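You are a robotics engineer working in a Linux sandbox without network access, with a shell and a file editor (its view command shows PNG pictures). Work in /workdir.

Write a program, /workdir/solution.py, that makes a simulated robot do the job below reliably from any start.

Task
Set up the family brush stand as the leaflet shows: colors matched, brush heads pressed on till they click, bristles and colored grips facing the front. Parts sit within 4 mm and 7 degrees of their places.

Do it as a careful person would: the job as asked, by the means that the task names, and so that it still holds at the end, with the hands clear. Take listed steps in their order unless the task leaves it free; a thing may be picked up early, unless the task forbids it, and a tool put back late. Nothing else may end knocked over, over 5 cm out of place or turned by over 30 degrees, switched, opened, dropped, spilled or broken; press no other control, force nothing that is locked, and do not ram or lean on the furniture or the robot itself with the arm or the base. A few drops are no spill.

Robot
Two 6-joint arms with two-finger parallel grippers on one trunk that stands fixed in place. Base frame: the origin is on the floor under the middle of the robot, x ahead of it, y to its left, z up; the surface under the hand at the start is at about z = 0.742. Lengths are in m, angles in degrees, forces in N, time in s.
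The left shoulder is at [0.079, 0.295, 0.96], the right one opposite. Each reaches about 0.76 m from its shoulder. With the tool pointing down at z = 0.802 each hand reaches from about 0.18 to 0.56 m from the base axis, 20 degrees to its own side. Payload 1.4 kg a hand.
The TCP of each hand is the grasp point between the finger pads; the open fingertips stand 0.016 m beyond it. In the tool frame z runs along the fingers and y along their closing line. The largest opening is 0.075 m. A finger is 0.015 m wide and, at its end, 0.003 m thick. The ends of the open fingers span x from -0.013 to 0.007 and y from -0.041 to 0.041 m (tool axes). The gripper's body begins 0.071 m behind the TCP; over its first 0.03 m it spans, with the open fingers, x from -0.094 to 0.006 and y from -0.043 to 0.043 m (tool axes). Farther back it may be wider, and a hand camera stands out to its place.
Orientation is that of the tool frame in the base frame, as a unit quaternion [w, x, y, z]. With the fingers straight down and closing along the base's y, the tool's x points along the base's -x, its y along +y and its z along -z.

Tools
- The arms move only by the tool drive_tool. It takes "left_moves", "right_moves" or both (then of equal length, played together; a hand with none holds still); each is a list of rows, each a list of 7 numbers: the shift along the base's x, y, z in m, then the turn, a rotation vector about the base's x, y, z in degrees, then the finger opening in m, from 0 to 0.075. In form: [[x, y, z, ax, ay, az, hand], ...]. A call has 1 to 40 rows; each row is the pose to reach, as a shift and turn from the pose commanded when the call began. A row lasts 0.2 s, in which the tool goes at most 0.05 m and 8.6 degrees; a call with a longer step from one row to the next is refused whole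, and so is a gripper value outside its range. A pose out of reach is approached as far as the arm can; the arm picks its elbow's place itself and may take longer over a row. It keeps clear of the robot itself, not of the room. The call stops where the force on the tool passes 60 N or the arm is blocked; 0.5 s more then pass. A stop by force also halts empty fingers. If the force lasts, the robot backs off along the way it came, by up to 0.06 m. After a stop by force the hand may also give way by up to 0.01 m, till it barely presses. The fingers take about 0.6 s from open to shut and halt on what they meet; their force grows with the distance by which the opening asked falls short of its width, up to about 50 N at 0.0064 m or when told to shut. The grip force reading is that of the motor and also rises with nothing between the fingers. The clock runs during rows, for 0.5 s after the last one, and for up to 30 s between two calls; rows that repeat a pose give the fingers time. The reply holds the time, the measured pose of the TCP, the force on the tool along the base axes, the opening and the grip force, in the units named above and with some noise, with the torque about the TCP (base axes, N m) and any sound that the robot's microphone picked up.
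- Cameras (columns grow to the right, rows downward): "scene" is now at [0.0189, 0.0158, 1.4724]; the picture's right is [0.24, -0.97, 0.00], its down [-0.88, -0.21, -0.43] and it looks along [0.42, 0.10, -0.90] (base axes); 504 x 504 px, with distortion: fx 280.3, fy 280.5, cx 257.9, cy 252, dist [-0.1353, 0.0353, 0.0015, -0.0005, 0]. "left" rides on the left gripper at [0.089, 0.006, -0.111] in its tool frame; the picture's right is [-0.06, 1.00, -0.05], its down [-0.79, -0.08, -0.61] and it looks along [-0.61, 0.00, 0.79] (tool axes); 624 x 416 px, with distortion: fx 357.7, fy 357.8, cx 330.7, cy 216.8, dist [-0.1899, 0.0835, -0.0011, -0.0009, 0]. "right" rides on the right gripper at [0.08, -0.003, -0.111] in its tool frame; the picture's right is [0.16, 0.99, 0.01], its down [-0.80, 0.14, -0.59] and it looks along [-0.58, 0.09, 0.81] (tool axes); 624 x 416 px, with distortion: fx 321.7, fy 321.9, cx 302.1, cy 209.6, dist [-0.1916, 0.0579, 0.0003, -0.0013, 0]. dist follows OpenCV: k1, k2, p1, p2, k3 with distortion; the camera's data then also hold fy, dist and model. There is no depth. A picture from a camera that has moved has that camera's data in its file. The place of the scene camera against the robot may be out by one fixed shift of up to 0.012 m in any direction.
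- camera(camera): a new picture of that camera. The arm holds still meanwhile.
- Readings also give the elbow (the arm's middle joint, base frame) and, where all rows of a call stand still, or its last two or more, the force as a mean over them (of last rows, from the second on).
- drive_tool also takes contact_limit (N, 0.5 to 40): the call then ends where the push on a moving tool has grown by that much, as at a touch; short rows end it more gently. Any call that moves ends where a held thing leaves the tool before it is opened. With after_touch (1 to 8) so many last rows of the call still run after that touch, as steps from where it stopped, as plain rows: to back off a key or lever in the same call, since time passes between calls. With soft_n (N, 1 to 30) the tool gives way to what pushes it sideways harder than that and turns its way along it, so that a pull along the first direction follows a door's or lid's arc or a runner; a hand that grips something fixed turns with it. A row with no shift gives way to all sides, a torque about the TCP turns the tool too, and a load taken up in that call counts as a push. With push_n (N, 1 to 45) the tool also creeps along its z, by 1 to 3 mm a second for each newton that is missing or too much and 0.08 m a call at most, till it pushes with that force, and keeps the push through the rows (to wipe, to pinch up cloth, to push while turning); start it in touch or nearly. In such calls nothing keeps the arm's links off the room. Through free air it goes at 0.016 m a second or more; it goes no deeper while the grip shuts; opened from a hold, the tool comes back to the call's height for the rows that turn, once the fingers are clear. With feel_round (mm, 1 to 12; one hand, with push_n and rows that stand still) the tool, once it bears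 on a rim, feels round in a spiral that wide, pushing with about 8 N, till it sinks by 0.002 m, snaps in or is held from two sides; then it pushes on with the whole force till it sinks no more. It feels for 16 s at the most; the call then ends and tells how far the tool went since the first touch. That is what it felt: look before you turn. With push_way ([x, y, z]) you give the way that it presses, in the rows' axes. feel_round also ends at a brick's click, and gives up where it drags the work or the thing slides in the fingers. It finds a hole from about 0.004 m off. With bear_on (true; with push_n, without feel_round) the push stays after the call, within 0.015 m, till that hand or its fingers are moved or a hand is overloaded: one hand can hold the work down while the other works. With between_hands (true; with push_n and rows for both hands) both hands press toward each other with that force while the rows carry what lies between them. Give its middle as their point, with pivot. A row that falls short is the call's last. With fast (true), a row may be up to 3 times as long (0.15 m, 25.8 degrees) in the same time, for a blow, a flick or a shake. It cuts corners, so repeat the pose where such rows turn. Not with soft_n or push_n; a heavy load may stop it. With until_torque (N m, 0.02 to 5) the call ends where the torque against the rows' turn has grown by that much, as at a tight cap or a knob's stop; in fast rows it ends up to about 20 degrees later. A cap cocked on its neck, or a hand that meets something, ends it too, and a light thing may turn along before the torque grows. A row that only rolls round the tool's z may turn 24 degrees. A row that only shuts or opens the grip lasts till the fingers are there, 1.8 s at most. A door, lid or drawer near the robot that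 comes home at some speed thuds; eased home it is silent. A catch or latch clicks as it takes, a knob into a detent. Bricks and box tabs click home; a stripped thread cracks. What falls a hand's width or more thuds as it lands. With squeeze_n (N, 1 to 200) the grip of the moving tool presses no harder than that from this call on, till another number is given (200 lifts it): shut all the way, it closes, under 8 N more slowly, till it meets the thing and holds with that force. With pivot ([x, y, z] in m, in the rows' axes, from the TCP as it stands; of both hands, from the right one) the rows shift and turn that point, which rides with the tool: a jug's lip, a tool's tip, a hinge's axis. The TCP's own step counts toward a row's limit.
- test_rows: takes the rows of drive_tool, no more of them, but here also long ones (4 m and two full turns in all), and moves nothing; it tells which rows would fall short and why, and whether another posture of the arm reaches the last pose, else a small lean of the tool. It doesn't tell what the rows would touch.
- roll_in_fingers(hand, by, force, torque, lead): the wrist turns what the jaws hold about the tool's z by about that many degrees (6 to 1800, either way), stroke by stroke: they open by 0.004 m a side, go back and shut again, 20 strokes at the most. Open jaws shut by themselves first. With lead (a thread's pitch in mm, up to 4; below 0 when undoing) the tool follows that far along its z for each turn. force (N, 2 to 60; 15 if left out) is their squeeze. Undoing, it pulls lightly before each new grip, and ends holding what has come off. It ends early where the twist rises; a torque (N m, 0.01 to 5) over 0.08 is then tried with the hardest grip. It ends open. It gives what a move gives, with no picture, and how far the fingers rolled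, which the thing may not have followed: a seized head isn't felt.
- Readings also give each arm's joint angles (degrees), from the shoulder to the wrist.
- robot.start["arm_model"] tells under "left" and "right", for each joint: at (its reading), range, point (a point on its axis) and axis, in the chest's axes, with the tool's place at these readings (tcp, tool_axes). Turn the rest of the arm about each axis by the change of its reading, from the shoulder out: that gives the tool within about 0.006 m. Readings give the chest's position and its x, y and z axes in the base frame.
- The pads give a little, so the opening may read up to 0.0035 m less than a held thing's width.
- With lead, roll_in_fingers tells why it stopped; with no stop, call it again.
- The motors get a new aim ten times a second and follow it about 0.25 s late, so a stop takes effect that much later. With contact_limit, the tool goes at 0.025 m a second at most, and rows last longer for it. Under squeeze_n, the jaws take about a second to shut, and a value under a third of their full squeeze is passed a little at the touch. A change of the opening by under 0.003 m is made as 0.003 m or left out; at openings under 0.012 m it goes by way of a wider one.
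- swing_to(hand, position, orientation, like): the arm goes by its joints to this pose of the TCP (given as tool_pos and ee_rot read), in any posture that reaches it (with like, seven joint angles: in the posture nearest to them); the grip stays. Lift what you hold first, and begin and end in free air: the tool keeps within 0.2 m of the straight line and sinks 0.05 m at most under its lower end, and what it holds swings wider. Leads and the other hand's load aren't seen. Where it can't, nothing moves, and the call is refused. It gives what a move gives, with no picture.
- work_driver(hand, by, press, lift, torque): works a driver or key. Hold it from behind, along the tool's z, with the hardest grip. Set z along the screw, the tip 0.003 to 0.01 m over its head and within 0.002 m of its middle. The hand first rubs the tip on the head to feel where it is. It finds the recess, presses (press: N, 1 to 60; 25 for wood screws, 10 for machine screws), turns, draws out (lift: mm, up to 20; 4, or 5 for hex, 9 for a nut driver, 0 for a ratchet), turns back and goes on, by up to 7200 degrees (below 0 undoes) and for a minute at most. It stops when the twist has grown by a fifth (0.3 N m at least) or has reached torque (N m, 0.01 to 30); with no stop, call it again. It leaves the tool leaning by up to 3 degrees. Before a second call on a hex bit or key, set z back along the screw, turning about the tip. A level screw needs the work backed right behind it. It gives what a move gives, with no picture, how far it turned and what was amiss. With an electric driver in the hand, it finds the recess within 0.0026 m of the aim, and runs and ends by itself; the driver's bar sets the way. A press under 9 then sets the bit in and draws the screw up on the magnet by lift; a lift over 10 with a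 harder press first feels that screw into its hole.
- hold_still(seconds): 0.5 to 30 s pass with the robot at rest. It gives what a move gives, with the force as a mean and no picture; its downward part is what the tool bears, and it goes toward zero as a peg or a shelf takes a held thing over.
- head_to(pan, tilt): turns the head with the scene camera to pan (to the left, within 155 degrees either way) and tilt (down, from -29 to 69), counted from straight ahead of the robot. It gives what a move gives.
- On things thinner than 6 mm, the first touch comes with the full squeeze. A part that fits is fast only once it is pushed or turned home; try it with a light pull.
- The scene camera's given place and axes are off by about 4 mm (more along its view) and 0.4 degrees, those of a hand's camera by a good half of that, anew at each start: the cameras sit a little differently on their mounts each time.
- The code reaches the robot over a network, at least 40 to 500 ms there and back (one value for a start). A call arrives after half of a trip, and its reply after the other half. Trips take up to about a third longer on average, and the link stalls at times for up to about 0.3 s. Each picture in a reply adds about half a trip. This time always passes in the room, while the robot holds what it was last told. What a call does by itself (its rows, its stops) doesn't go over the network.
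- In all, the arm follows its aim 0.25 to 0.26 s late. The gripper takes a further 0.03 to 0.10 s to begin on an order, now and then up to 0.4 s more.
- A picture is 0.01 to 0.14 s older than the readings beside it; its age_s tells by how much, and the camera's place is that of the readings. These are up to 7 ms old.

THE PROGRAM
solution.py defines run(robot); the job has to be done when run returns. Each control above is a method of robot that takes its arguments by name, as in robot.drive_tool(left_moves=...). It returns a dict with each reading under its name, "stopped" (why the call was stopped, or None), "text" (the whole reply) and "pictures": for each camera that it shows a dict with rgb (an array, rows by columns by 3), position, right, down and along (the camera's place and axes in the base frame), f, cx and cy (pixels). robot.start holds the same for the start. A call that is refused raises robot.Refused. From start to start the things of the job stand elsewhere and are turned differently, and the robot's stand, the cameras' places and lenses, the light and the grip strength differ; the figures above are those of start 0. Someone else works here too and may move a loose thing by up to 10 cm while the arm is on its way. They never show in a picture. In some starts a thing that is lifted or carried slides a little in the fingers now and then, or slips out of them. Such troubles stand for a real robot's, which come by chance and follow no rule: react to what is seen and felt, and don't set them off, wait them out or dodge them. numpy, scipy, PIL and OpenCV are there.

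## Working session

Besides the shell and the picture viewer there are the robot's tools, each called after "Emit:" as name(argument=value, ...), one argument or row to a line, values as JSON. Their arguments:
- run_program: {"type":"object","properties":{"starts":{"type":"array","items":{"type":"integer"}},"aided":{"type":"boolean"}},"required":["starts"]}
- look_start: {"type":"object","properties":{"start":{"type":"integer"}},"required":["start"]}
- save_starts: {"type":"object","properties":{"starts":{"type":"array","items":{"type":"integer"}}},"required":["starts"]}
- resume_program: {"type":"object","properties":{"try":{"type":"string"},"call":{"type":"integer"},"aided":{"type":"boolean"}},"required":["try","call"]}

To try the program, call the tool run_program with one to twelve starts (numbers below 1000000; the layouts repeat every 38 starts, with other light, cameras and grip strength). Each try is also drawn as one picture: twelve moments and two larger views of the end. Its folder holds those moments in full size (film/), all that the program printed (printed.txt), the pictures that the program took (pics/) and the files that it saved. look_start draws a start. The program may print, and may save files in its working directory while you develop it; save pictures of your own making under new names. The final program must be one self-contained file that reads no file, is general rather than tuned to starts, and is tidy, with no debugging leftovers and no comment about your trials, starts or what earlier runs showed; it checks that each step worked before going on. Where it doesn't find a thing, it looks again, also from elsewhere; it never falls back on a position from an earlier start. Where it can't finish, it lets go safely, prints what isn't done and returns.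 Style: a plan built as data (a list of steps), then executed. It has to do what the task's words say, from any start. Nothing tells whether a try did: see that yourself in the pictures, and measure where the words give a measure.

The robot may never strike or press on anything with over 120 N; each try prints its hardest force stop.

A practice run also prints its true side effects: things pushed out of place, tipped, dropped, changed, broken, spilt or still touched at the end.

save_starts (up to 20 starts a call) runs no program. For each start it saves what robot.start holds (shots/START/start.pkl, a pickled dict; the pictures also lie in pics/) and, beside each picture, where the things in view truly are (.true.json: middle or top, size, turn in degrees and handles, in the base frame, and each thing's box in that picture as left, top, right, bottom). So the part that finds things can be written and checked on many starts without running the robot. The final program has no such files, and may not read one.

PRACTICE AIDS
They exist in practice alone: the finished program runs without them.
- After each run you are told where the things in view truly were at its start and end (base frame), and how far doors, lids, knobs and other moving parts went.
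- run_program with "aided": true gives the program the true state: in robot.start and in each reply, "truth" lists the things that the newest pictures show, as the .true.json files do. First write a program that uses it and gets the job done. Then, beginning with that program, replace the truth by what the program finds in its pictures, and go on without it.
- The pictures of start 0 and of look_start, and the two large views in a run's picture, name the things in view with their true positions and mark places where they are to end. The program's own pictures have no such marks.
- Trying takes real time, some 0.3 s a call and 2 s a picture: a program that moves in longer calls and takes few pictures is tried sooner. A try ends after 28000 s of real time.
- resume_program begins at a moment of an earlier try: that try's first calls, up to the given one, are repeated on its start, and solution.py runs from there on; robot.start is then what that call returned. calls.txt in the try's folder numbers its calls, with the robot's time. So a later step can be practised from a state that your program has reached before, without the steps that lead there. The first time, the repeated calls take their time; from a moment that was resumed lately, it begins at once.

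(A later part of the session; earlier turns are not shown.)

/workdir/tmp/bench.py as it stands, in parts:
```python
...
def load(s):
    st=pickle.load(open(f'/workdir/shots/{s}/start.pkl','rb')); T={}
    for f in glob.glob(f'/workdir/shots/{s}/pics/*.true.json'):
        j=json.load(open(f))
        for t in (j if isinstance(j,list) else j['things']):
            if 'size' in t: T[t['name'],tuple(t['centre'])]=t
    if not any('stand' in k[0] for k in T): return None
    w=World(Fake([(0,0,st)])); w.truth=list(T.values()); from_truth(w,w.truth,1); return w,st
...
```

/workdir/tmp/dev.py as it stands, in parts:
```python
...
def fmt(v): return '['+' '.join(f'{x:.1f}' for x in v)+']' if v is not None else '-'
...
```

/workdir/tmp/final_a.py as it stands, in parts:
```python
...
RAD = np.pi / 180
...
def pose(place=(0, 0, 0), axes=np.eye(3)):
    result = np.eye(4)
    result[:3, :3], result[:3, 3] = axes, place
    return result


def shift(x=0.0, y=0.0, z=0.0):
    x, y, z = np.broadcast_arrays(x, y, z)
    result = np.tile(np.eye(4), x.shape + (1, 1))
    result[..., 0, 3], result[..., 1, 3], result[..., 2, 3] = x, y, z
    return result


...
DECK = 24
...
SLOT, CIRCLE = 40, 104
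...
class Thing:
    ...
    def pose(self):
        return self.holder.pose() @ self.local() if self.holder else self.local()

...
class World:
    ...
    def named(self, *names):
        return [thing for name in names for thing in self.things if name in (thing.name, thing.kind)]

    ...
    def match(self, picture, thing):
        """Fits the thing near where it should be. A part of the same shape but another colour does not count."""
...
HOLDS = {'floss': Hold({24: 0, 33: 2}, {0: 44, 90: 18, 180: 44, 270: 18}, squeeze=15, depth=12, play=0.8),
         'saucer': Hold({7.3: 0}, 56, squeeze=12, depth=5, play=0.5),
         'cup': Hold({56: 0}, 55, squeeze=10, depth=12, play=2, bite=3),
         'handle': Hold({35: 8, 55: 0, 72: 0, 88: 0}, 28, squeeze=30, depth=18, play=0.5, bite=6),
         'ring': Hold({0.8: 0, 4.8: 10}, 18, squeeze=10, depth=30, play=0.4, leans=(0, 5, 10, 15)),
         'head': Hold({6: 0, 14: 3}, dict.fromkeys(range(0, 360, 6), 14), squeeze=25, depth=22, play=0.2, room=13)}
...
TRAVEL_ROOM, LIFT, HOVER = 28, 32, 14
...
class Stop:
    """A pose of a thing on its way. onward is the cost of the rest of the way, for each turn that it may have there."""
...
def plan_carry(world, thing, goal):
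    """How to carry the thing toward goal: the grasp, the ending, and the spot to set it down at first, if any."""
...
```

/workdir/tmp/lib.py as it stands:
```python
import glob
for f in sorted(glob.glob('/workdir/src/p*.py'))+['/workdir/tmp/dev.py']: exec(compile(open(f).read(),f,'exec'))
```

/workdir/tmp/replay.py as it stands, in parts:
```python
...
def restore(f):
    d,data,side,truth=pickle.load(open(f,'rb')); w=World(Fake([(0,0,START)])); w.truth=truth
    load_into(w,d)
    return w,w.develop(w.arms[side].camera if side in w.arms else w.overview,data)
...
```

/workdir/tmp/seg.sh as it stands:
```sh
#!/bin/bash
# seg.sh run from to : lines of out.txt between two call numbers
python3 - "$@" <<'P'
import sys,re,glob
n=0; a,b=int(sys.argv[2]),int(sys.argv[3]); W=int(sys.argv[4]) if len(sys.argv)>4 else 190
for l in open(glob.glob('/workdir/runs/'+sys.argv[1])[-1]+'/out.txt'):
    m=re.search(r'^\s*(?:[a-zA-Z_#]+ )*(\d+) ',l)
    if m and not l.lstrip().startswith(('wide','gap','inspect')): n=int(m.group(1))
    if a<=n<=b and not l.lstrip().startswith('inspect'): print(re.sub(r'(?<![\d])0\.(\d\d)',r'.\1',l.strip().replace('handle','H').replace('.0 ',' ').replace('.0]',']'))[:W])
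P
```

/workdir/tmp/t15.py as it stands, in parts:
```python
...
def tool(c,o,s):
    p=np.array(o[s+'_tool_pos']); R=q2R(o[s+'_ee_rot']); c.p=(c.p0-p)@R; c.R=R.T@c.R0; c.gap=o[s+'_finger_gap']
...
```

```bash
cd /workdir; tmp/seg.sh '067*3835' 20 135 220; cd tmp; cat > z7.py <<'E'
from replay import *
L=pickle.load(open('/workdir/runs/067_start3835/calls.pkl','rb'))
for n,(name,kw,o) in enumerate(L):
    if int(sys.argv[1])<=n<=int(sys.argv[2]) and 'left_tool_pos' in o:
        T={t['name'].split()[-1]:t for t in o.get('truth',[]) if 'size' in t}
        print(n,name[:5],len(kw.get('left_moves',[])),fmt(np.array(o['left_tool_pos'])*1000),fmt(np.delete(o['left_joint angles'],2)),fmt(o['left_force']),*[f"{k}{fmt(np.array(T[k]['centre'])*1000)}t{T[k]['tilt']}" for k in('stand','box') if k in T])
E
python3 z7.py 44 80
```

```text
21 r
found 21 saucer 2.10 [487.4 -169.2 744] [6.4 0.8 5.5 0]
found 21 pink ring 2.50 [536.6 -261.3 739.9] [5.6 -0.3 6 0]
found 21 blue ring 2.22 [498.6 -70.8 743.9] [5.6 0.2 6 0]
found 21 green ring 2.48 [448.3 -259.9 739.8] [6.3 -0.9 5.9 0]
found 21 head 2.12 [557 -198 746.1] [8.5 0.2 4.4 5.5]
found 21 head 2.01 [564.1 -137.6 746.1] [8.6 0.5 4.4 4.9]
found 21 head 1.96 [552.2 -93.3 744.7] [5.9 0.4 6.9 -0.9]
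23 r
25 r
27 r
29 r
SURVEY 29 leaflet0- stand5[5.6 1.4 5.2 0.1] tray6[6.3 0.9 5.2 0.4] tray5[5.6 2.1 5.2 0] cup5[5.3 2.6 5 0] floss5[5.3 1.9 5.2 -0.1] saucer5[6.6 1 4.8 0] head5[6.8 0.9 5.7 2.3] head4[6.7 0.7 5.7 5.2] head5[6.4 1 5.8 -0.3] 
grasp 29 floss left pitch 25 z 39 q [-25.4 36.1 105.4 33.3 115 75.7] doubt 0.4
33 l floss(118,.90,1.63,2) [5.4 1.7 5 -0]
35 l floss(134,.90,1.71,2) [5.5 1.8 5.1 0]
37 l floss(146,.89,1.71,2) [5.6 1.9 5.2 0]
43 l floss(101,.97,1.76,1) [5.4 1.9 5.1 0]
gap 43.5 in hand [0.2 0 1 0.1 -0.6 0.7]
45 l floss(101,.95,1.67,1) [6 1.9 5.7 0.2]
insert 45 floss ending 180,0
47 l stand(249,.88,1.43,1) floss(100,.98,1.56,1) [5.5 1.6 5.5 -0.1] [5.8 1.5 5.3 0.1] est[-0.4 -1.8 23.7 -0.3 0.4 -0.2] true[0 -1.7 23 180] tilt 1,0
49 l stand(260,.84,1.34,0) floss(101,.91,1.64,3) [5.8 2.2 5.1 0.1] [5.7 1.5 5.3 0.1] est[-1.2 -0 12.8 0.1 0.7 -0] true[-1 -0.7 13 180] tilt 1,0
58 l stand(251,.94,1.45,3) floss(102,.80,1.64,1) [5.3 2.6 5.7 0.1] [5.6 1.5 5.2 0.1] est[4.3 -3.9 21.9 -0.6 0.9 -0] true[5 -4.7 21 180] tilt 1,0
67 l stand(251,.82,1.31,3) floss(101,.74,1.71,9) [5.9 2.2 5 -0.1] [6.6 1.5 5.2 0.2] est[-1.7 -2.3 14.3 -0.6 2.4 -0.3] true[0 -2.7 14 180] tilt 1,0
TROUBLE 70 the left arm fell short ['work_on', 'advance', 'insert', 'insert', 'line_up', 'settle', 'pulse', 'send']
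stand_on 71 floss [590 220 739.2]
wide floss 1.33,26->1.89 [0.9 4.1 -0.6 -4.5 0.6 0.3]
73 l stand!(648,.06,.09,6) floss(87,.60,1.29,6) [9 5.6 4.7 2.7] [32.7 -61.5 5.2 -32.9] est[-26.7 91.7 2.1 5.1 -12.2 36.4] true[-0.2 -0.4 2 -179] tilt 1,0
stand_on 74 floss [530 250 739.2]
wide floss 1.33,7->1.94 [0.1 -6.4 3.4 -1.2 0.3 0.3]
76 l stand!(381,.17,.38,20) floss(101,.78,1.16,5) [9.8 1 -4.2 2.3] [32.7 -61.5 5.3 -32.8] est[-84.4 126.7 -1.4 0.3 -1.2 -10.8] true[-55.2 42.6 6 134] tilt 13,0
wide floss 1.54,2->2.04 [-2.1 1.4 -15 16.7 -3.3 -1.7]
78 l stand!(347,.10,.13,7) floss(101,.88,1.16,10) [5.5 1 6.2 1.2] [32.7 -61.5 5.3 -32.8] est[-94.8 127.7 -6.1 0.9 16.7 -11.9] true[-54.2 42.6 -10 134] tilt 13,0
87 l stand!(294,.15,.19,6) floss(100,.93,1.03,1) [5.5 1.2 5.9 0.7] [32.7 -60.4 5.3 -32.8] est[-91.5 130.6 -21.5 0.5 16.1 -11.4] true[-51.2 46.6 -25 135] tilt 12,0
96 l stand!(294,.10,.16,5) floss(98,.89,1.01,0) [6 1.4 5.7 1] [32.7 -60.4 5.3 -32.8] est[-91.1 130.7 -21.7 0.4 16.2 -11.1] true[-51.2 46.6 -25 135] tilt 12,0
106 l stand!(289,.09,.13,2) floss(98,.89,1.03,1) [6.3 1.1 5.4 0.9] [32.7 -60.5 5.3 -32.8] est[-90.7 130.5 -22 0.3 16.2 -11.2] true[-51.2 46.6 -25 135] tilt 12,0
108 l stand!(291,.09,.13,1) floss(99,.95,1.02,0) [6.6 1.7 5.3 0.9] [32.7 -60.5 5.3 -32.8] est[-90.4 131 -22.1 0.2 16.1 -11.1] true[-51.2 46.6 -25 135] tilt 12,0
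wide floss 1.27,10->1.77 [-0.3 -4.9 -3.4 -4.7 -0.3 0.9]
112 l stand!(405,.10,.18,4) floss(118,.68,1.09,14) [3.6 1.8 5.6 -1.2] [32.7 -59.5 5.3 -32.9] est[-95.6 131.9 -23.2 -0.2 11.5 -12.3] true[-55.2 48.6 -24 136] tilt 0,0
115 l stand!(588,.13,.30,15) [32.7 -59.5 5.3 -32.9]
117 l stand!(560,.16,.34,6) [32.7 -59.5 5.3 -32.8]
119 l stand!(581,.17,.30,4) [32.7 -59.5 5.4 -32.8]
121 l  [32.7 -59.5 5.4 -32.8]
found 121 stand 2.38 [547.1 181.4 739.4] [6.1 1.4 5.4 -0]
123 l stand(512,.86,1.52,1) floss!(68,.40,.88,4) [5.9 1.3 5.3 -0.1]
125 l stand(631,.79,1.53,1) [6.1 1.4 5.3 -0.1]
grasp 125 floss left pitch 30 z 48 q [5.4 45.4 87.5 29.3 87.2 -4.1] doubt 0.5
128 l floss(122,.69,1.16,1) [3 1.4 6 -1]
130 l floss(136,.74,1.21,2) [3 1.3 6.1 -1.1]
132 l floss(144,.59,1.14,0) [3 1.3 6.1 -1.1]
wide floss 1.61,2->2.24 [1.6 2.1 5.1 -7.7 1.8 1.3]
44 drive 9 [395.2 493.3 808.9] [-25.9 32.0 103.2 39.8 113.6 76.0] [0.0 0.6 -2.1] stand[568.0 119.0 755.0]t0 box[393.0 496.0 792.0]t0
46 drive 34 [604.5 115.9 819.4] [19.4 72.3 27.3 58.4 97.7 19.8] [-3.3 1.9 -0.6] stand[568.0 119.0 755.0]t0 box[606.0 118.0 803.0]t1
48 drive 5 [605.7 119.2 811.0] [19.3 70.9 32.2 54.6 98.3 19.8] [3.2 -1.2 -0.2] stand[568.0 119.0 755.0]t0 box[607.0 119.0 794.0]t1
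50 drive 3 [612.4 116.1 819.8] [19.4 71.4 29.6 55.1 98.3 19.5] [-1.1 -0.7 -0.6] stand[568.0 119.0 755.0]t0 box[615.0 117.0 804.0]t3
51 drive 4 [607.2 119.0 818.4] [19.2 71.8 28.7 57.0 98.3 19.7] [-3.2 0.6 -0.8] stand[568.0 119.0 755.0]t0 box[609.0 119.0 802.0]t1
52 drive 4 [607.9 117.3 811.3] [19.2 73.5 26.9 57.5 97.6 19.9] [-2.1 1.1 -0.4] stand[568.0 119.0 755.0]t0 box[609.0 117.0 795.0]t1
53 drive 3 [610.1 116.1 819.7] [19.2 74.0 24.1 59.1 97.6 19.7] [-2.7 0.1 -0.3] stand[568.0 119.0 755.0]t0 box[611.0 116.0 803.0]t1
54 drive 4 [608.2 118.3 815.4] [19.2 73.9 25.2 58.8 98.2 19.7] [0.5 -1.2 -0.2] stand[568.0 119.0 755.0]t0 box[610.0 118.0 799.0]t1
55 drive 3 [612.0 116.0 824.9] [19.3 74.5 21.9 60.2 98.2 20.3] [0.9 -0.1 -0.5] stand[568.0 119.0 755.0]t0 box[615.0 116.0 809.0]t2
56 drive 4 [609.0 118.8 815.9] [19.2 75.7 21.4 60.9 98.2 19.6] [-2.8 1.1 0.5] stand[568.0 119.0 755.0]t0 box[611.0 118.0 799.0]t1
57 drive 3 [609.8 116.0 819.0] [19.3 77.1 17.8 62.8 97.8 20.0] [-0.4 0.5 0.3] stand[568.0 119.0 755.0]t0 box[613.0 115.0 803.0]t1
59 drive 4 [605.6 120.2 806.9] [19.2 77.3 20.0 62.0 98.5 19.8] [0.4 0.1 0.0] stand[568.0 119.0 755.0]t0 box[607.0 120.0 788.0]t1
60 drive 4 [605.9 118.8 819.1] [19.2 77.6 16.7 64.5 98.0 19.8] [0.1 -0.3 0.2] stand[568.0 119.0 755.0]t0 box[609.0 118.0 802.0]t0
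61 drive 4 [601.3 122.1 808.8] [19.1 77.8 18.3 64.3 98.1 19.8] [0.1 1.0 4.4] stand[568.0 119.0 755.0]t0 box[603.0 120.0 793.0]t2
62 drive 4 [601.9 120.7 808.9] [19.1 76.3 21.3 62.3 97.9 19.8] [1.3 -0.7 3.7] stand[568.0 119.0 755.0]t0 box[603.0 120.0 792.0]t2
63 drive 4 [605.1 119.8 807.7] [19.1 76.4 21.7 61.2 98.0 19.8] [1.7 -0.9 0.0] stand[568.0 119.0 755.0]t0 box[607.0 119.0 791.0]t1
64 drive 4 [608.0 118.8 814.9] [19.1 76.3 20.3 61.7 97.9 19.8] [0.5 0.1 0.5] stand[568.0 119.0 755.0]t0 box[610.0 117.0 798.0]t1
65 drive 4 [606.5 119.9 807.3] [19.1 76.2 22.0 60.7 98.0 19.8] [-1.7 1.0 -0.7] stand[567.0 119.0 755.0]t0 box[608.0 119.0 790.0]t0
66 drive 3 [604.6 118.2 811.7] [19.1 75.5 22.4 61.1 97.3 19.8] [2.2 -0.6 0.0] stand[567.0 119.0 755.0]t0 box[606.0 117.0 795.0]t1
68 drive 4 [615.9 117.6 827.9] [19.0 75.8 19.0 61.3 98.1 19.8] [-1.8 -0.1 -0.2] stand[567.0 119.0 755.0]t0 box[619.0 115.0 812.0]t3
69 drive 4 [604.0 121.9 805.5] [19.0 77.9 18.9 63.1 98.0 19.8] [0.1 0.1 0.1] stand[567.0 119.0 755.0]t0 box[607.0 120.0 789.0]t0
70 swing 0 [604.3 121.4 806.3] [19.0 77.8 18.9 63.0 98.1 19.8] [0.0 -0.9 -0.8] stand[567.0 119.0 755.0]t0 box[607.0 120.0 789.0]t0
71 drive 17 [579.8 128.8 796.9] [19.1 75.4 25.3 64.9 98.1 19.9] [5.1 -1.5 3.3] stand[543.0 127.0 755.0]t0 box[584.0 128.0 781.0]t3
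72 drive 13 [573.6 205.1 797.9] [12.7 59.1 57.4 49.9 108.1 49.1] [1.7 -1.5 -0.3] stand[541.0 182.0 755.0]t0 box[574.0 204.0 783.0]t1
74 drive 7 [571.9 202.1 827.6] [13.0 56.9 54.6 54.7 107.9 49.0] [-0.3 -0.4 -0.7] stand[541.0 182.0 755.0]t0 box[573.0 204.0 813.0]t1
75 drive 15 [520.5 247.9 803.9] [6.5 52.1 68.8 50.2 89.5 -2.2] [4.0 -1.0 -0.6] stand[541.0 182.0 755.0]t0 box[519.0 247.0 789.0]t13
77 drive 7 [521.2 247.4 787.0] [6.5 54.6 68.0 49.2 89.4 -2.4] [-2.5 0.4 -0.2] stand[541.0 182.0 755.0]t0 box[520.0 247.0 773.0]t13
79 drive 4 [523.3 250.2 772.5] [6.2 55.4 70.0 45.6 89.6 -2.0] [-2.5 0.2 2.6] stand[541.0 181.0 755.0]t0 box[522.0 249.0 758.0]t13
80 drive 4 [523.2 249.5 772.5] [6.2 55.4 70.0 45.5 89.4 -2.1] [-1.7 0.4 2.2] stand[541.0 181.0 755.0]t0 box[522.0 249.0 758.0]t13
```

```bash
cd /workdir/tmp && cat > z8.py <<'E'
import glob,pickle,re,numpy as np
R=[]
for d in sorted(glob.glob('/workdir/runs/06[023]_*')+glob.glob('/workdir/runs/057_*')):
    C=pickle.load(open(d+'/calls.pkl','rb')); L=open(d+'/out.txt').read().splitlines()
    for i,l in enumerate(L):
        m=re.match(r' insert (\d+) (.*) ending',l)
        if not m: continue
        ns=[];bl=0
        for k in L[i+1:]:
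            if k.startswith(('DONE','TROUBLE',' grasp',' twist','  inspect')): break
            mm=re.match(r'\s+(\d+) ([lr]) ',k); bl+='BLOCKED' in k
            if mm: ns.append(int(mm.group(1))); side={'l':'left','r':'right'}[mm.group(2)]
        if len(ns)<3: continue
        q=[C[n][2][side+'_joint angles'][3] for n in range(ns[1]-1,ns[-2]) if side+'_joint angles' in C[n][2]]
        if q: R.append((q[0],min(q),ns[-1]-ns[0],bl,m.group(2).split()[-1],d[-3:]))
for lo,hi in ((0,35),(35,40),(40,45),(45,50),(50,60),(60,80),(80,200)):
    A=[r for r in R if lo<=r[0]<hi]
    if A: print(lo,hi,len(A),'calls %.0f blocked %.2f'%(np.mean([r[2] for r in A]),np.mean([r[3] for r in A])),[(r[5],r[4],r[1],r[2]) for r in A] if hi<=45 else '')
E
python3 z8.py; cat t2.py; cat > z9.py <<'E'
from replay import *
w,p=restore('/workdir/runs/067_start3835/s033.pkl'); t=w.named('floss')[0]; goal=w.named('stand')[0].pose()@shift(SLOT,0,DECK)
start,end=Stop(w,t,t.pose()),Stop(w,t,goal,HOLDS['floss'].depth+HOVER); np.set_printoptions(precision=1)
for s in (start,end):
    for k,g in s.grasps.items():
        if k[0].side=='left': print(g.costs.min(2)[:,:14])
t0=time.time(); g,e,s=plan_carry(w,t,goal); print(g.arm.side,np.arccos(-g.tool[2,2])/RAD,s if s is None else s[:3,3],time.time()-t0)
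E
python3 z9.py
```

```text
0 35 2 calls 24 blocked 0.00 [('112', 'handle', 33.5, 30), ('156', 'head', 31.5, 17)]
35 40 3 calls 26 blocked 0.33 [('100', 'ring', 32.6, 29), ('118', 'head', 37.3, 32), ('149', 'floss', 38.0, 17)]
40 45 14 calls 25 blocked 0.21 [('100', 'head', 42.6, 20), ('113', 'ring', 40.2, 28), ('114', 'ring', 40.7, 48), ('117', 'floss', 40.2, 21), ('118', 'ring', 41.3, 28), ('118', 'ring', 43.5, 17), ('121', 'head', 42.8, 23), ('151', 'ring', 44.6, 13), ('132', 'head', 43.1, 16), ('136', 'ring', 39.7, 27), ('156', 'ring', 40.7, 19), ('141', 'head', 42.0, 20), ('146', 'head', 42.9, 43), ('149', 'head', 42.5, 26)]
45 50 17 calls 26 blocked 0.06 
50 60 80 calls 23 blocked 0.04 
60 80 243 calls 23 blocked 0.05 
80 200 198 calls 21 blocked 0.07 
import sys; A=sys.argv[1:]; sys.argv=sys.argv[:1]
exec(open('/workdir/tmp/replay.py').read())
w,p=restore('/workdir/runs/'+A[0]+'.pkl'); w.study(p)
for t in w.named(A[1]):
    print(t.name,t.place(),tilt(t.pose()),yaw(t.pose()),'table',w.table(),'support',w.support(t.place()),t.known)
    s=Stop(w,t,t.pose())
    for (a,r),g in s.grasps.items():
        i=np.unravel_index(g.costs.argmin(),g.costs.shape)
        print(' ',a.side,r,g.costs.min(),np.isfinite(g.costs).sum(),g.azimuths[i[0]],PITCHES[i[1]],i[2])
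    print(' spots',[np.round(x).tolist() for x in free_spots(w,t)])
    print(' lying',len(lying_poses(w,t)))
print([ (t.name,t.known,t.missed) for t in w.things if not t.known or t.missed])
[[ 2.7  2.8  2.9  3.2  3.9  8.4  inf  inf  inf  inf  inf  inf  inf  inf]
 [ 1.6  1.2  1.1  1.1  1.1  1.1  1.2  1.3  1.4  1.5  1.7  1.9  4.5  inf]
 [ 1.8  1.8  1.8  1.8  1.9  4.1 10.3  inf  inf  inf  inf  inf  inf  inf]
 [ inf  inf  inf  inf  inf  inf  inf  inf  inf  inf  inf  inf  inf  inf]]
[[inf inf inf inf inf 9.1 2.7 1.8 1.7 1.8 3.  8.8 inf inf]
 [inf inf inf inf inf inf inf inf inf inf inf inf inf inf]
 [inf inf inf inf inf inf inf inf inf inf inf inf inf inf]
 [inf inf inf inf inf inf inf inf inf inf inf inf inf inf]]
left 25.000000000000004 None 0.16342425346374512
```

```bash
cd /workdir && cat src/p*.py > solution.py && wc -l src/*.py && cat src/p6_arm.py
```

```text
   216 src/p1_geometry.py
   126 src/p2_shapes.py
    84 src/p3_parts.py
   204 src/p4_pictures.py
   241 src/p5_filter.py
   212 src/p6_arm.py
   396 src/p7_world.py
   386 src/p8_planning.py
   609 src/p9_skills.py
    31 src/pa_plan.py
  2505 total

# ---------------------------------------------------------------- the arms

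STIFFNESS = np.array([80, 80, 80, 10, 10, 10]) * RAD
DRAG = np.array([0.33, 0.33, 0.32, 0.72, 0.7, 0.58])
LOAD_DRAG = np.array([0, 0.105, 0.125, 0.2, 0, 0])
PULSE_START = np.array([0.35, 0.9, 0.55, 0.45, 0.3, 0.25])
PULSE_GAIN = np.array([0.6, 0.75, 0.6, 0.5, 0.45, 0.42])
PULSE_SCATTER = np.array([0.08, 0.25, 0.2, 0.1, 0.1, 0.1])
SLACK = np.array([0.08, 0.1, 0.12, 0.2, 0.15, 0.15, 0.5, 0.5, 0.5])
SUBSETS = [np.array([k >> j & 1 for j in range(6)], bool) for k in range(1, 64)]


def drag(torques):
    """How far friction holds each joint back under these loads."""
    return DRAG + LOAD_DRAG * np.abs(torques)


class Arm:
    """Moves one arm, with its joints' friction and its calibration taken into account."""

    def __init__(self, robot, state, side):
        self.robot, self.state, self.side = robot, state, side
        self.errors = state.add([1, 1.5, 1.5, 3, 1.5, 1.5] + [0, 0.06, 0.15, 0.4, 0.6, 0] + [0.03] * 6 + [0.3] * 6,
                                [0] * 12 + [-0.11, -0.055, -0.01, -0.02, -0.04, -0.04] + [0] * 6).reshape(4, 6)
        self.footing = state.add([9, 3, 6, 0.3, 0.6, 0], [0, 0, 0, 0, -0.9, 0])
        self.slack = state.add(SLACK)
        self.q, self.held, self.other, self.clicks, self.adrift = None, None, None, 0, False
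        self.bias, self.pulses = np.array([0, -0.2, -0.2, 0, 0, 0]), np.array([PULSE_START, PULSE_START])
        self.listen(robot.start)
        self.command, self.opening = self.q.copy(), min(self.gap, 75)
        self.camera = Camera(state, side, robot.start['pictures'][side], self)

    def listen(self, reply):
        """Takes in the readings of a reply."""
        told = pose(np.array(reply[self.side + '_tool_pos']) * 1000, from_quaternion(reply[self.side + '_ee_rot']))
        reckoned = links(self.side, np.delete(reply[self.side + '_joint angles'], 2))[-1]
        self.note(nudge(told, difference(reckoned, told) * [0, 0, 0, 0.5, 0.5, 0.5]))
        self.gap = reply[self.side + '_finger_gap'] * 1000
        self.reply = reply

    def note(self, read):
        q = joint_angles(self.side, read)
        if self.q is not None:
            self.state.fade(self.slack, SLACK, np.exp(-norm(q - self.q) / 30))
        self.read, self.q = read, q
        self.torques = gravity_torques(self.side, links(self.side, q))

    def causes(self, q, torques, lead=0.0):
        """What the joints' errors are proportional to: one, load, play and angle."""
        play, angles = np.tanh(2.2 * lead / drag(torques)), (q - [30, 20, 90, 50, 90, 0]) / 60
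        return np.stack(np.broadcast_arrays(1, torques, play, angles), -2)

    def bend(self, causes):
        return (self.state.x[self.errors] * causes).sum(-2) + self.state.x[self.slack[:6]]

    def floor(self):
        """The shift and tilt of the whole arm."""
        twist = self.state.x[self.footing] + np.r_[self.state.x[self.slack[6:]], 0, 0, 0]
        return nudge(pose(shoulder(self.side)), twist) @ pose(-shoulder(self.side))

    def present_causes(self):
        return self.causes(self.q, self.torques, self.command - self.bias - self.q)

    def pose(self):
        """Where the tool truly is."""
        return self.floor() @ links(self.side, self.q + self.bend(self.present_causes()))[-1]

    def twists(self, point):
        return joint_twists(self.side, links(self.side, self.q + self.bend(self.present_causes())),
                            carry(inverse(self.floor()), point))

    def rows(self):
        place, pick = self.pose()[:3, 3], self.state.pick
        twists = self.twists(place)
        return (pick(self.errors.ravel(), np.hstack([twists * cause for cause in self.present_causes()]))
                + pick(self.footing, lever(place - shoulder(self.side)))
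                + pick(self.slack, np.c_[twists, np.eye(6)[:, :3]]))

    def bend_at(self, q):
        return self.bend(self.causes(np.asarray(q), gravity_torques(self.side, links(self.side, q))))

    def poses(self, q):
        """Where the tool would truly be at these joint readings."""
        return self.floor() @ links(self.side, q + self.bend_at(q))[-1]

    def solve(self, tool):
        """The joint readings at which the tool truly has this pose."""
        q = joint_angles(self.side, inverse(self.floor()) @ tool)
        return q - self.bend_at(q)

    def send(self, commands, **options):
        """Plays a list of joint commands, one row each."""
        path = [self.command]
        for q in commands:
            path += divide(self.side, path[-1], np.clip(q, LOWEST - [0, 0, 8, 0, 0, 0], HIGHEST), 42, 7.5)
        for first in range(1, len(path), 40):
            start, chunk = links(self.side, self.command)[-1], path[first:first + 40]
            rows = [[*map(float, difference(tool, start) * [1e-3, 1e-3, 1e-3, 1, 1, 1]), self.opening / 1000]
                    for tool in links(self.side, chunk)[-1]]
            self.listen(self.robot.drive_tool(**{self.side + '_moves': rows}, **options))
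            self.command = chunk[-1]
            self.clicks += sum(line.startswith('heard') and ('snap' in line or 'click' in line)
                               for line in self.reply['text'].splitlines())
            stop = self.reply['stopped']
            if stop:
                self.other.command = self.other.q.copy()
            if stop or 'out of reach' in self.reply['text']:
                self.resume()
                raise Trouble(f'the {self.side} arm ' + (f'was {stop}' if stop else 'fell short'))

    def resume(self):
        """Sets the commanded pose to where the arm is. If that is refused, it is tried again in free air."""
        self.command, self.adrift = self.q.copy(), False
        try:
            self.listen(self.robot.swing_to(hand=self.side, position=[float(x) for x in self.read[:3, 3] / 1000],
                                            orientation=to_quaternion(self.read),
                                            like=self.reply[self.side + '_joint angles']))
        except self.robot.Refused:
            self.adrift = True

    def follow(self, path, speed=100.0, push=np.zeros(6)):
        """Goes through the joint angles of path. Each command leads its joint by what friction holds it back."""
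        steps = [self.q]
        for q in path:
            steps += divide(self.side, steps[-1], q, 0.2 * speed, 0.04 * speed)
        steps, index = np.array(steps), np.arange(len(steps))
        ahead = steps.take(index + 2, 0, mode='clip') - steps.take(index - 6, 0, mode='clip')
        leads = drag(gravity_torques(self.side, links(self.side, steps))) * np.clip(ahead / 0.25, -1, 1)
        commands = steps + self.bias + leads + np.outer(np.linspace(0, 1, len(steps)), push)
        self.send([*commands, commands[-1], commands[-1]])
        clear = np.abs(ahead[-1]) > 1
        if not push.any():
            self.bias += 0.15 * clear * np.clip(steps[-1] - self.q, -0.6, 0.6)

    def trace(self, tools):
        """Joint angles for a row of poses, all of which have to be within reach."""
        path = self.solve(np.array(tools))
        if joint_margin(path).min() < -2:
            raise Trouble('the place is out of reach')
        return list(path)

    def line(self, tool):
        """Joint angles along the straight way to a pose."""
        start = self.pose()
        twist = difference(tool, start)
        count = int(max(norm(twist[:3]) / 15, norm(twist[3:]) / 4)) + 1
        return self.trace([nudge(start, twist * k / count) for k in range(1, count + 1)])

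    def glide(self, tool, speed=40.0, force=0.0):
        """Goes straight to a pose and presses down there with force (N)."""
        self.follow(self.line(tool), speed, self.pressing(force))

    def pressing(self, force):
        return -force * self.twists(self.pose()[:3, 3])[2] / RAD / 1000 / STIFFNESS

    def bear(self, tools, forces):
        """Goes through the poses, pressing down at each with its force (N)."""
        self.send([self.solve(tool) + self.bias + self.pressing(force) for tool, force in zip(tools, forces)])

    def rise(self, height):
        self.slide(shift(z=np.linspace(0, height, 5)[1:]) @ self.pose())

    def back_off(self, distance):
        self.slide(self.pose() @ shift(z=-np.linspace(0, distance, 8)[1:]))

    def slide(self, tools):
        """Goes through the poses as closely as the joints allow."""
        self.follow(np.clip(self.solve(tools), LOWEST, HIGHEST), 40)

    def relax(self):
        self.send([self.q + self.bias])

    def settle(self, goal, tolerances, point=np.eye(4), tries=10):
        """Brings a frame that rides on the tool to goal, with short pulses that break the joints' friction."""
        weights, self.pulses = 1 / np.asarray(tolerances, float), (self.pulses + PULSE_START) / 2
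        for _ in range(tries):
            frame = self.pose() @ point
            error = difference(goal, frame) * weights
            if norm(error) < 1:
                return True
            self.pulse(self.best_step(self.twists(frame[:3, 3]) * weights[:, None], error))
        return norm(difference(goal, self.pose() @ point) * weights) < 1

    @staticmethod
    def best_step(twists, error):
        """The step of the joints that is likely to leave the least error. Coarse joints stay out if they can."""
        best, least = None, np.inf
        for chosen in SUBSETS:
            effects, step = (twists[:, chosen] ** 2).sum(0), np.zeros(6)
            step[chosen] = np.linalg.solve(twists[:, chosen].T @ twists[:, chosen] + np.diag(0.01 * effects),
                                           twists[:, chosen].T @ error)
            cost = norm(twists @ step - error) ** 2 + effects @ (0.5 * PULSE_SCATTER ** 2 + 0.01 * step ** 2)[chosen]
            if cost < least:
                best, least = step, cost
        return best

    def pulse(self, step):
        way, before = np.sign(step), self.q
        side, small = (way > 0).astype(int), np.abs(step) < 0.6
        rest = before + step + self.bias
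        lead = rest + way * drag(self.torques)
        peak = lead + way * self.pulses[side, range(6)] + step / PULSE_GAIN - step
        self.send([np.where(small, rest, lead)] * (1 if small.all() else 2) + [np.where(small, peak, lead), rest])
        shortfall = np.clip(way * (before + step - self.q), -0.4, 0.4)
        self.pulses[side, range(6)] += 0.5 * small * shortfall / PULSE_GAIN
        self.pulses = np.clip(self.pulses, PULSE_START - 0.5, PULSE_START + 0.8)

    def grip(self, opening, squeeze=None):
        self.opening = float(opening)
        self.send([self.command] * 2, **({'squeeze_n': squeeze} if squeeze else {}))
```

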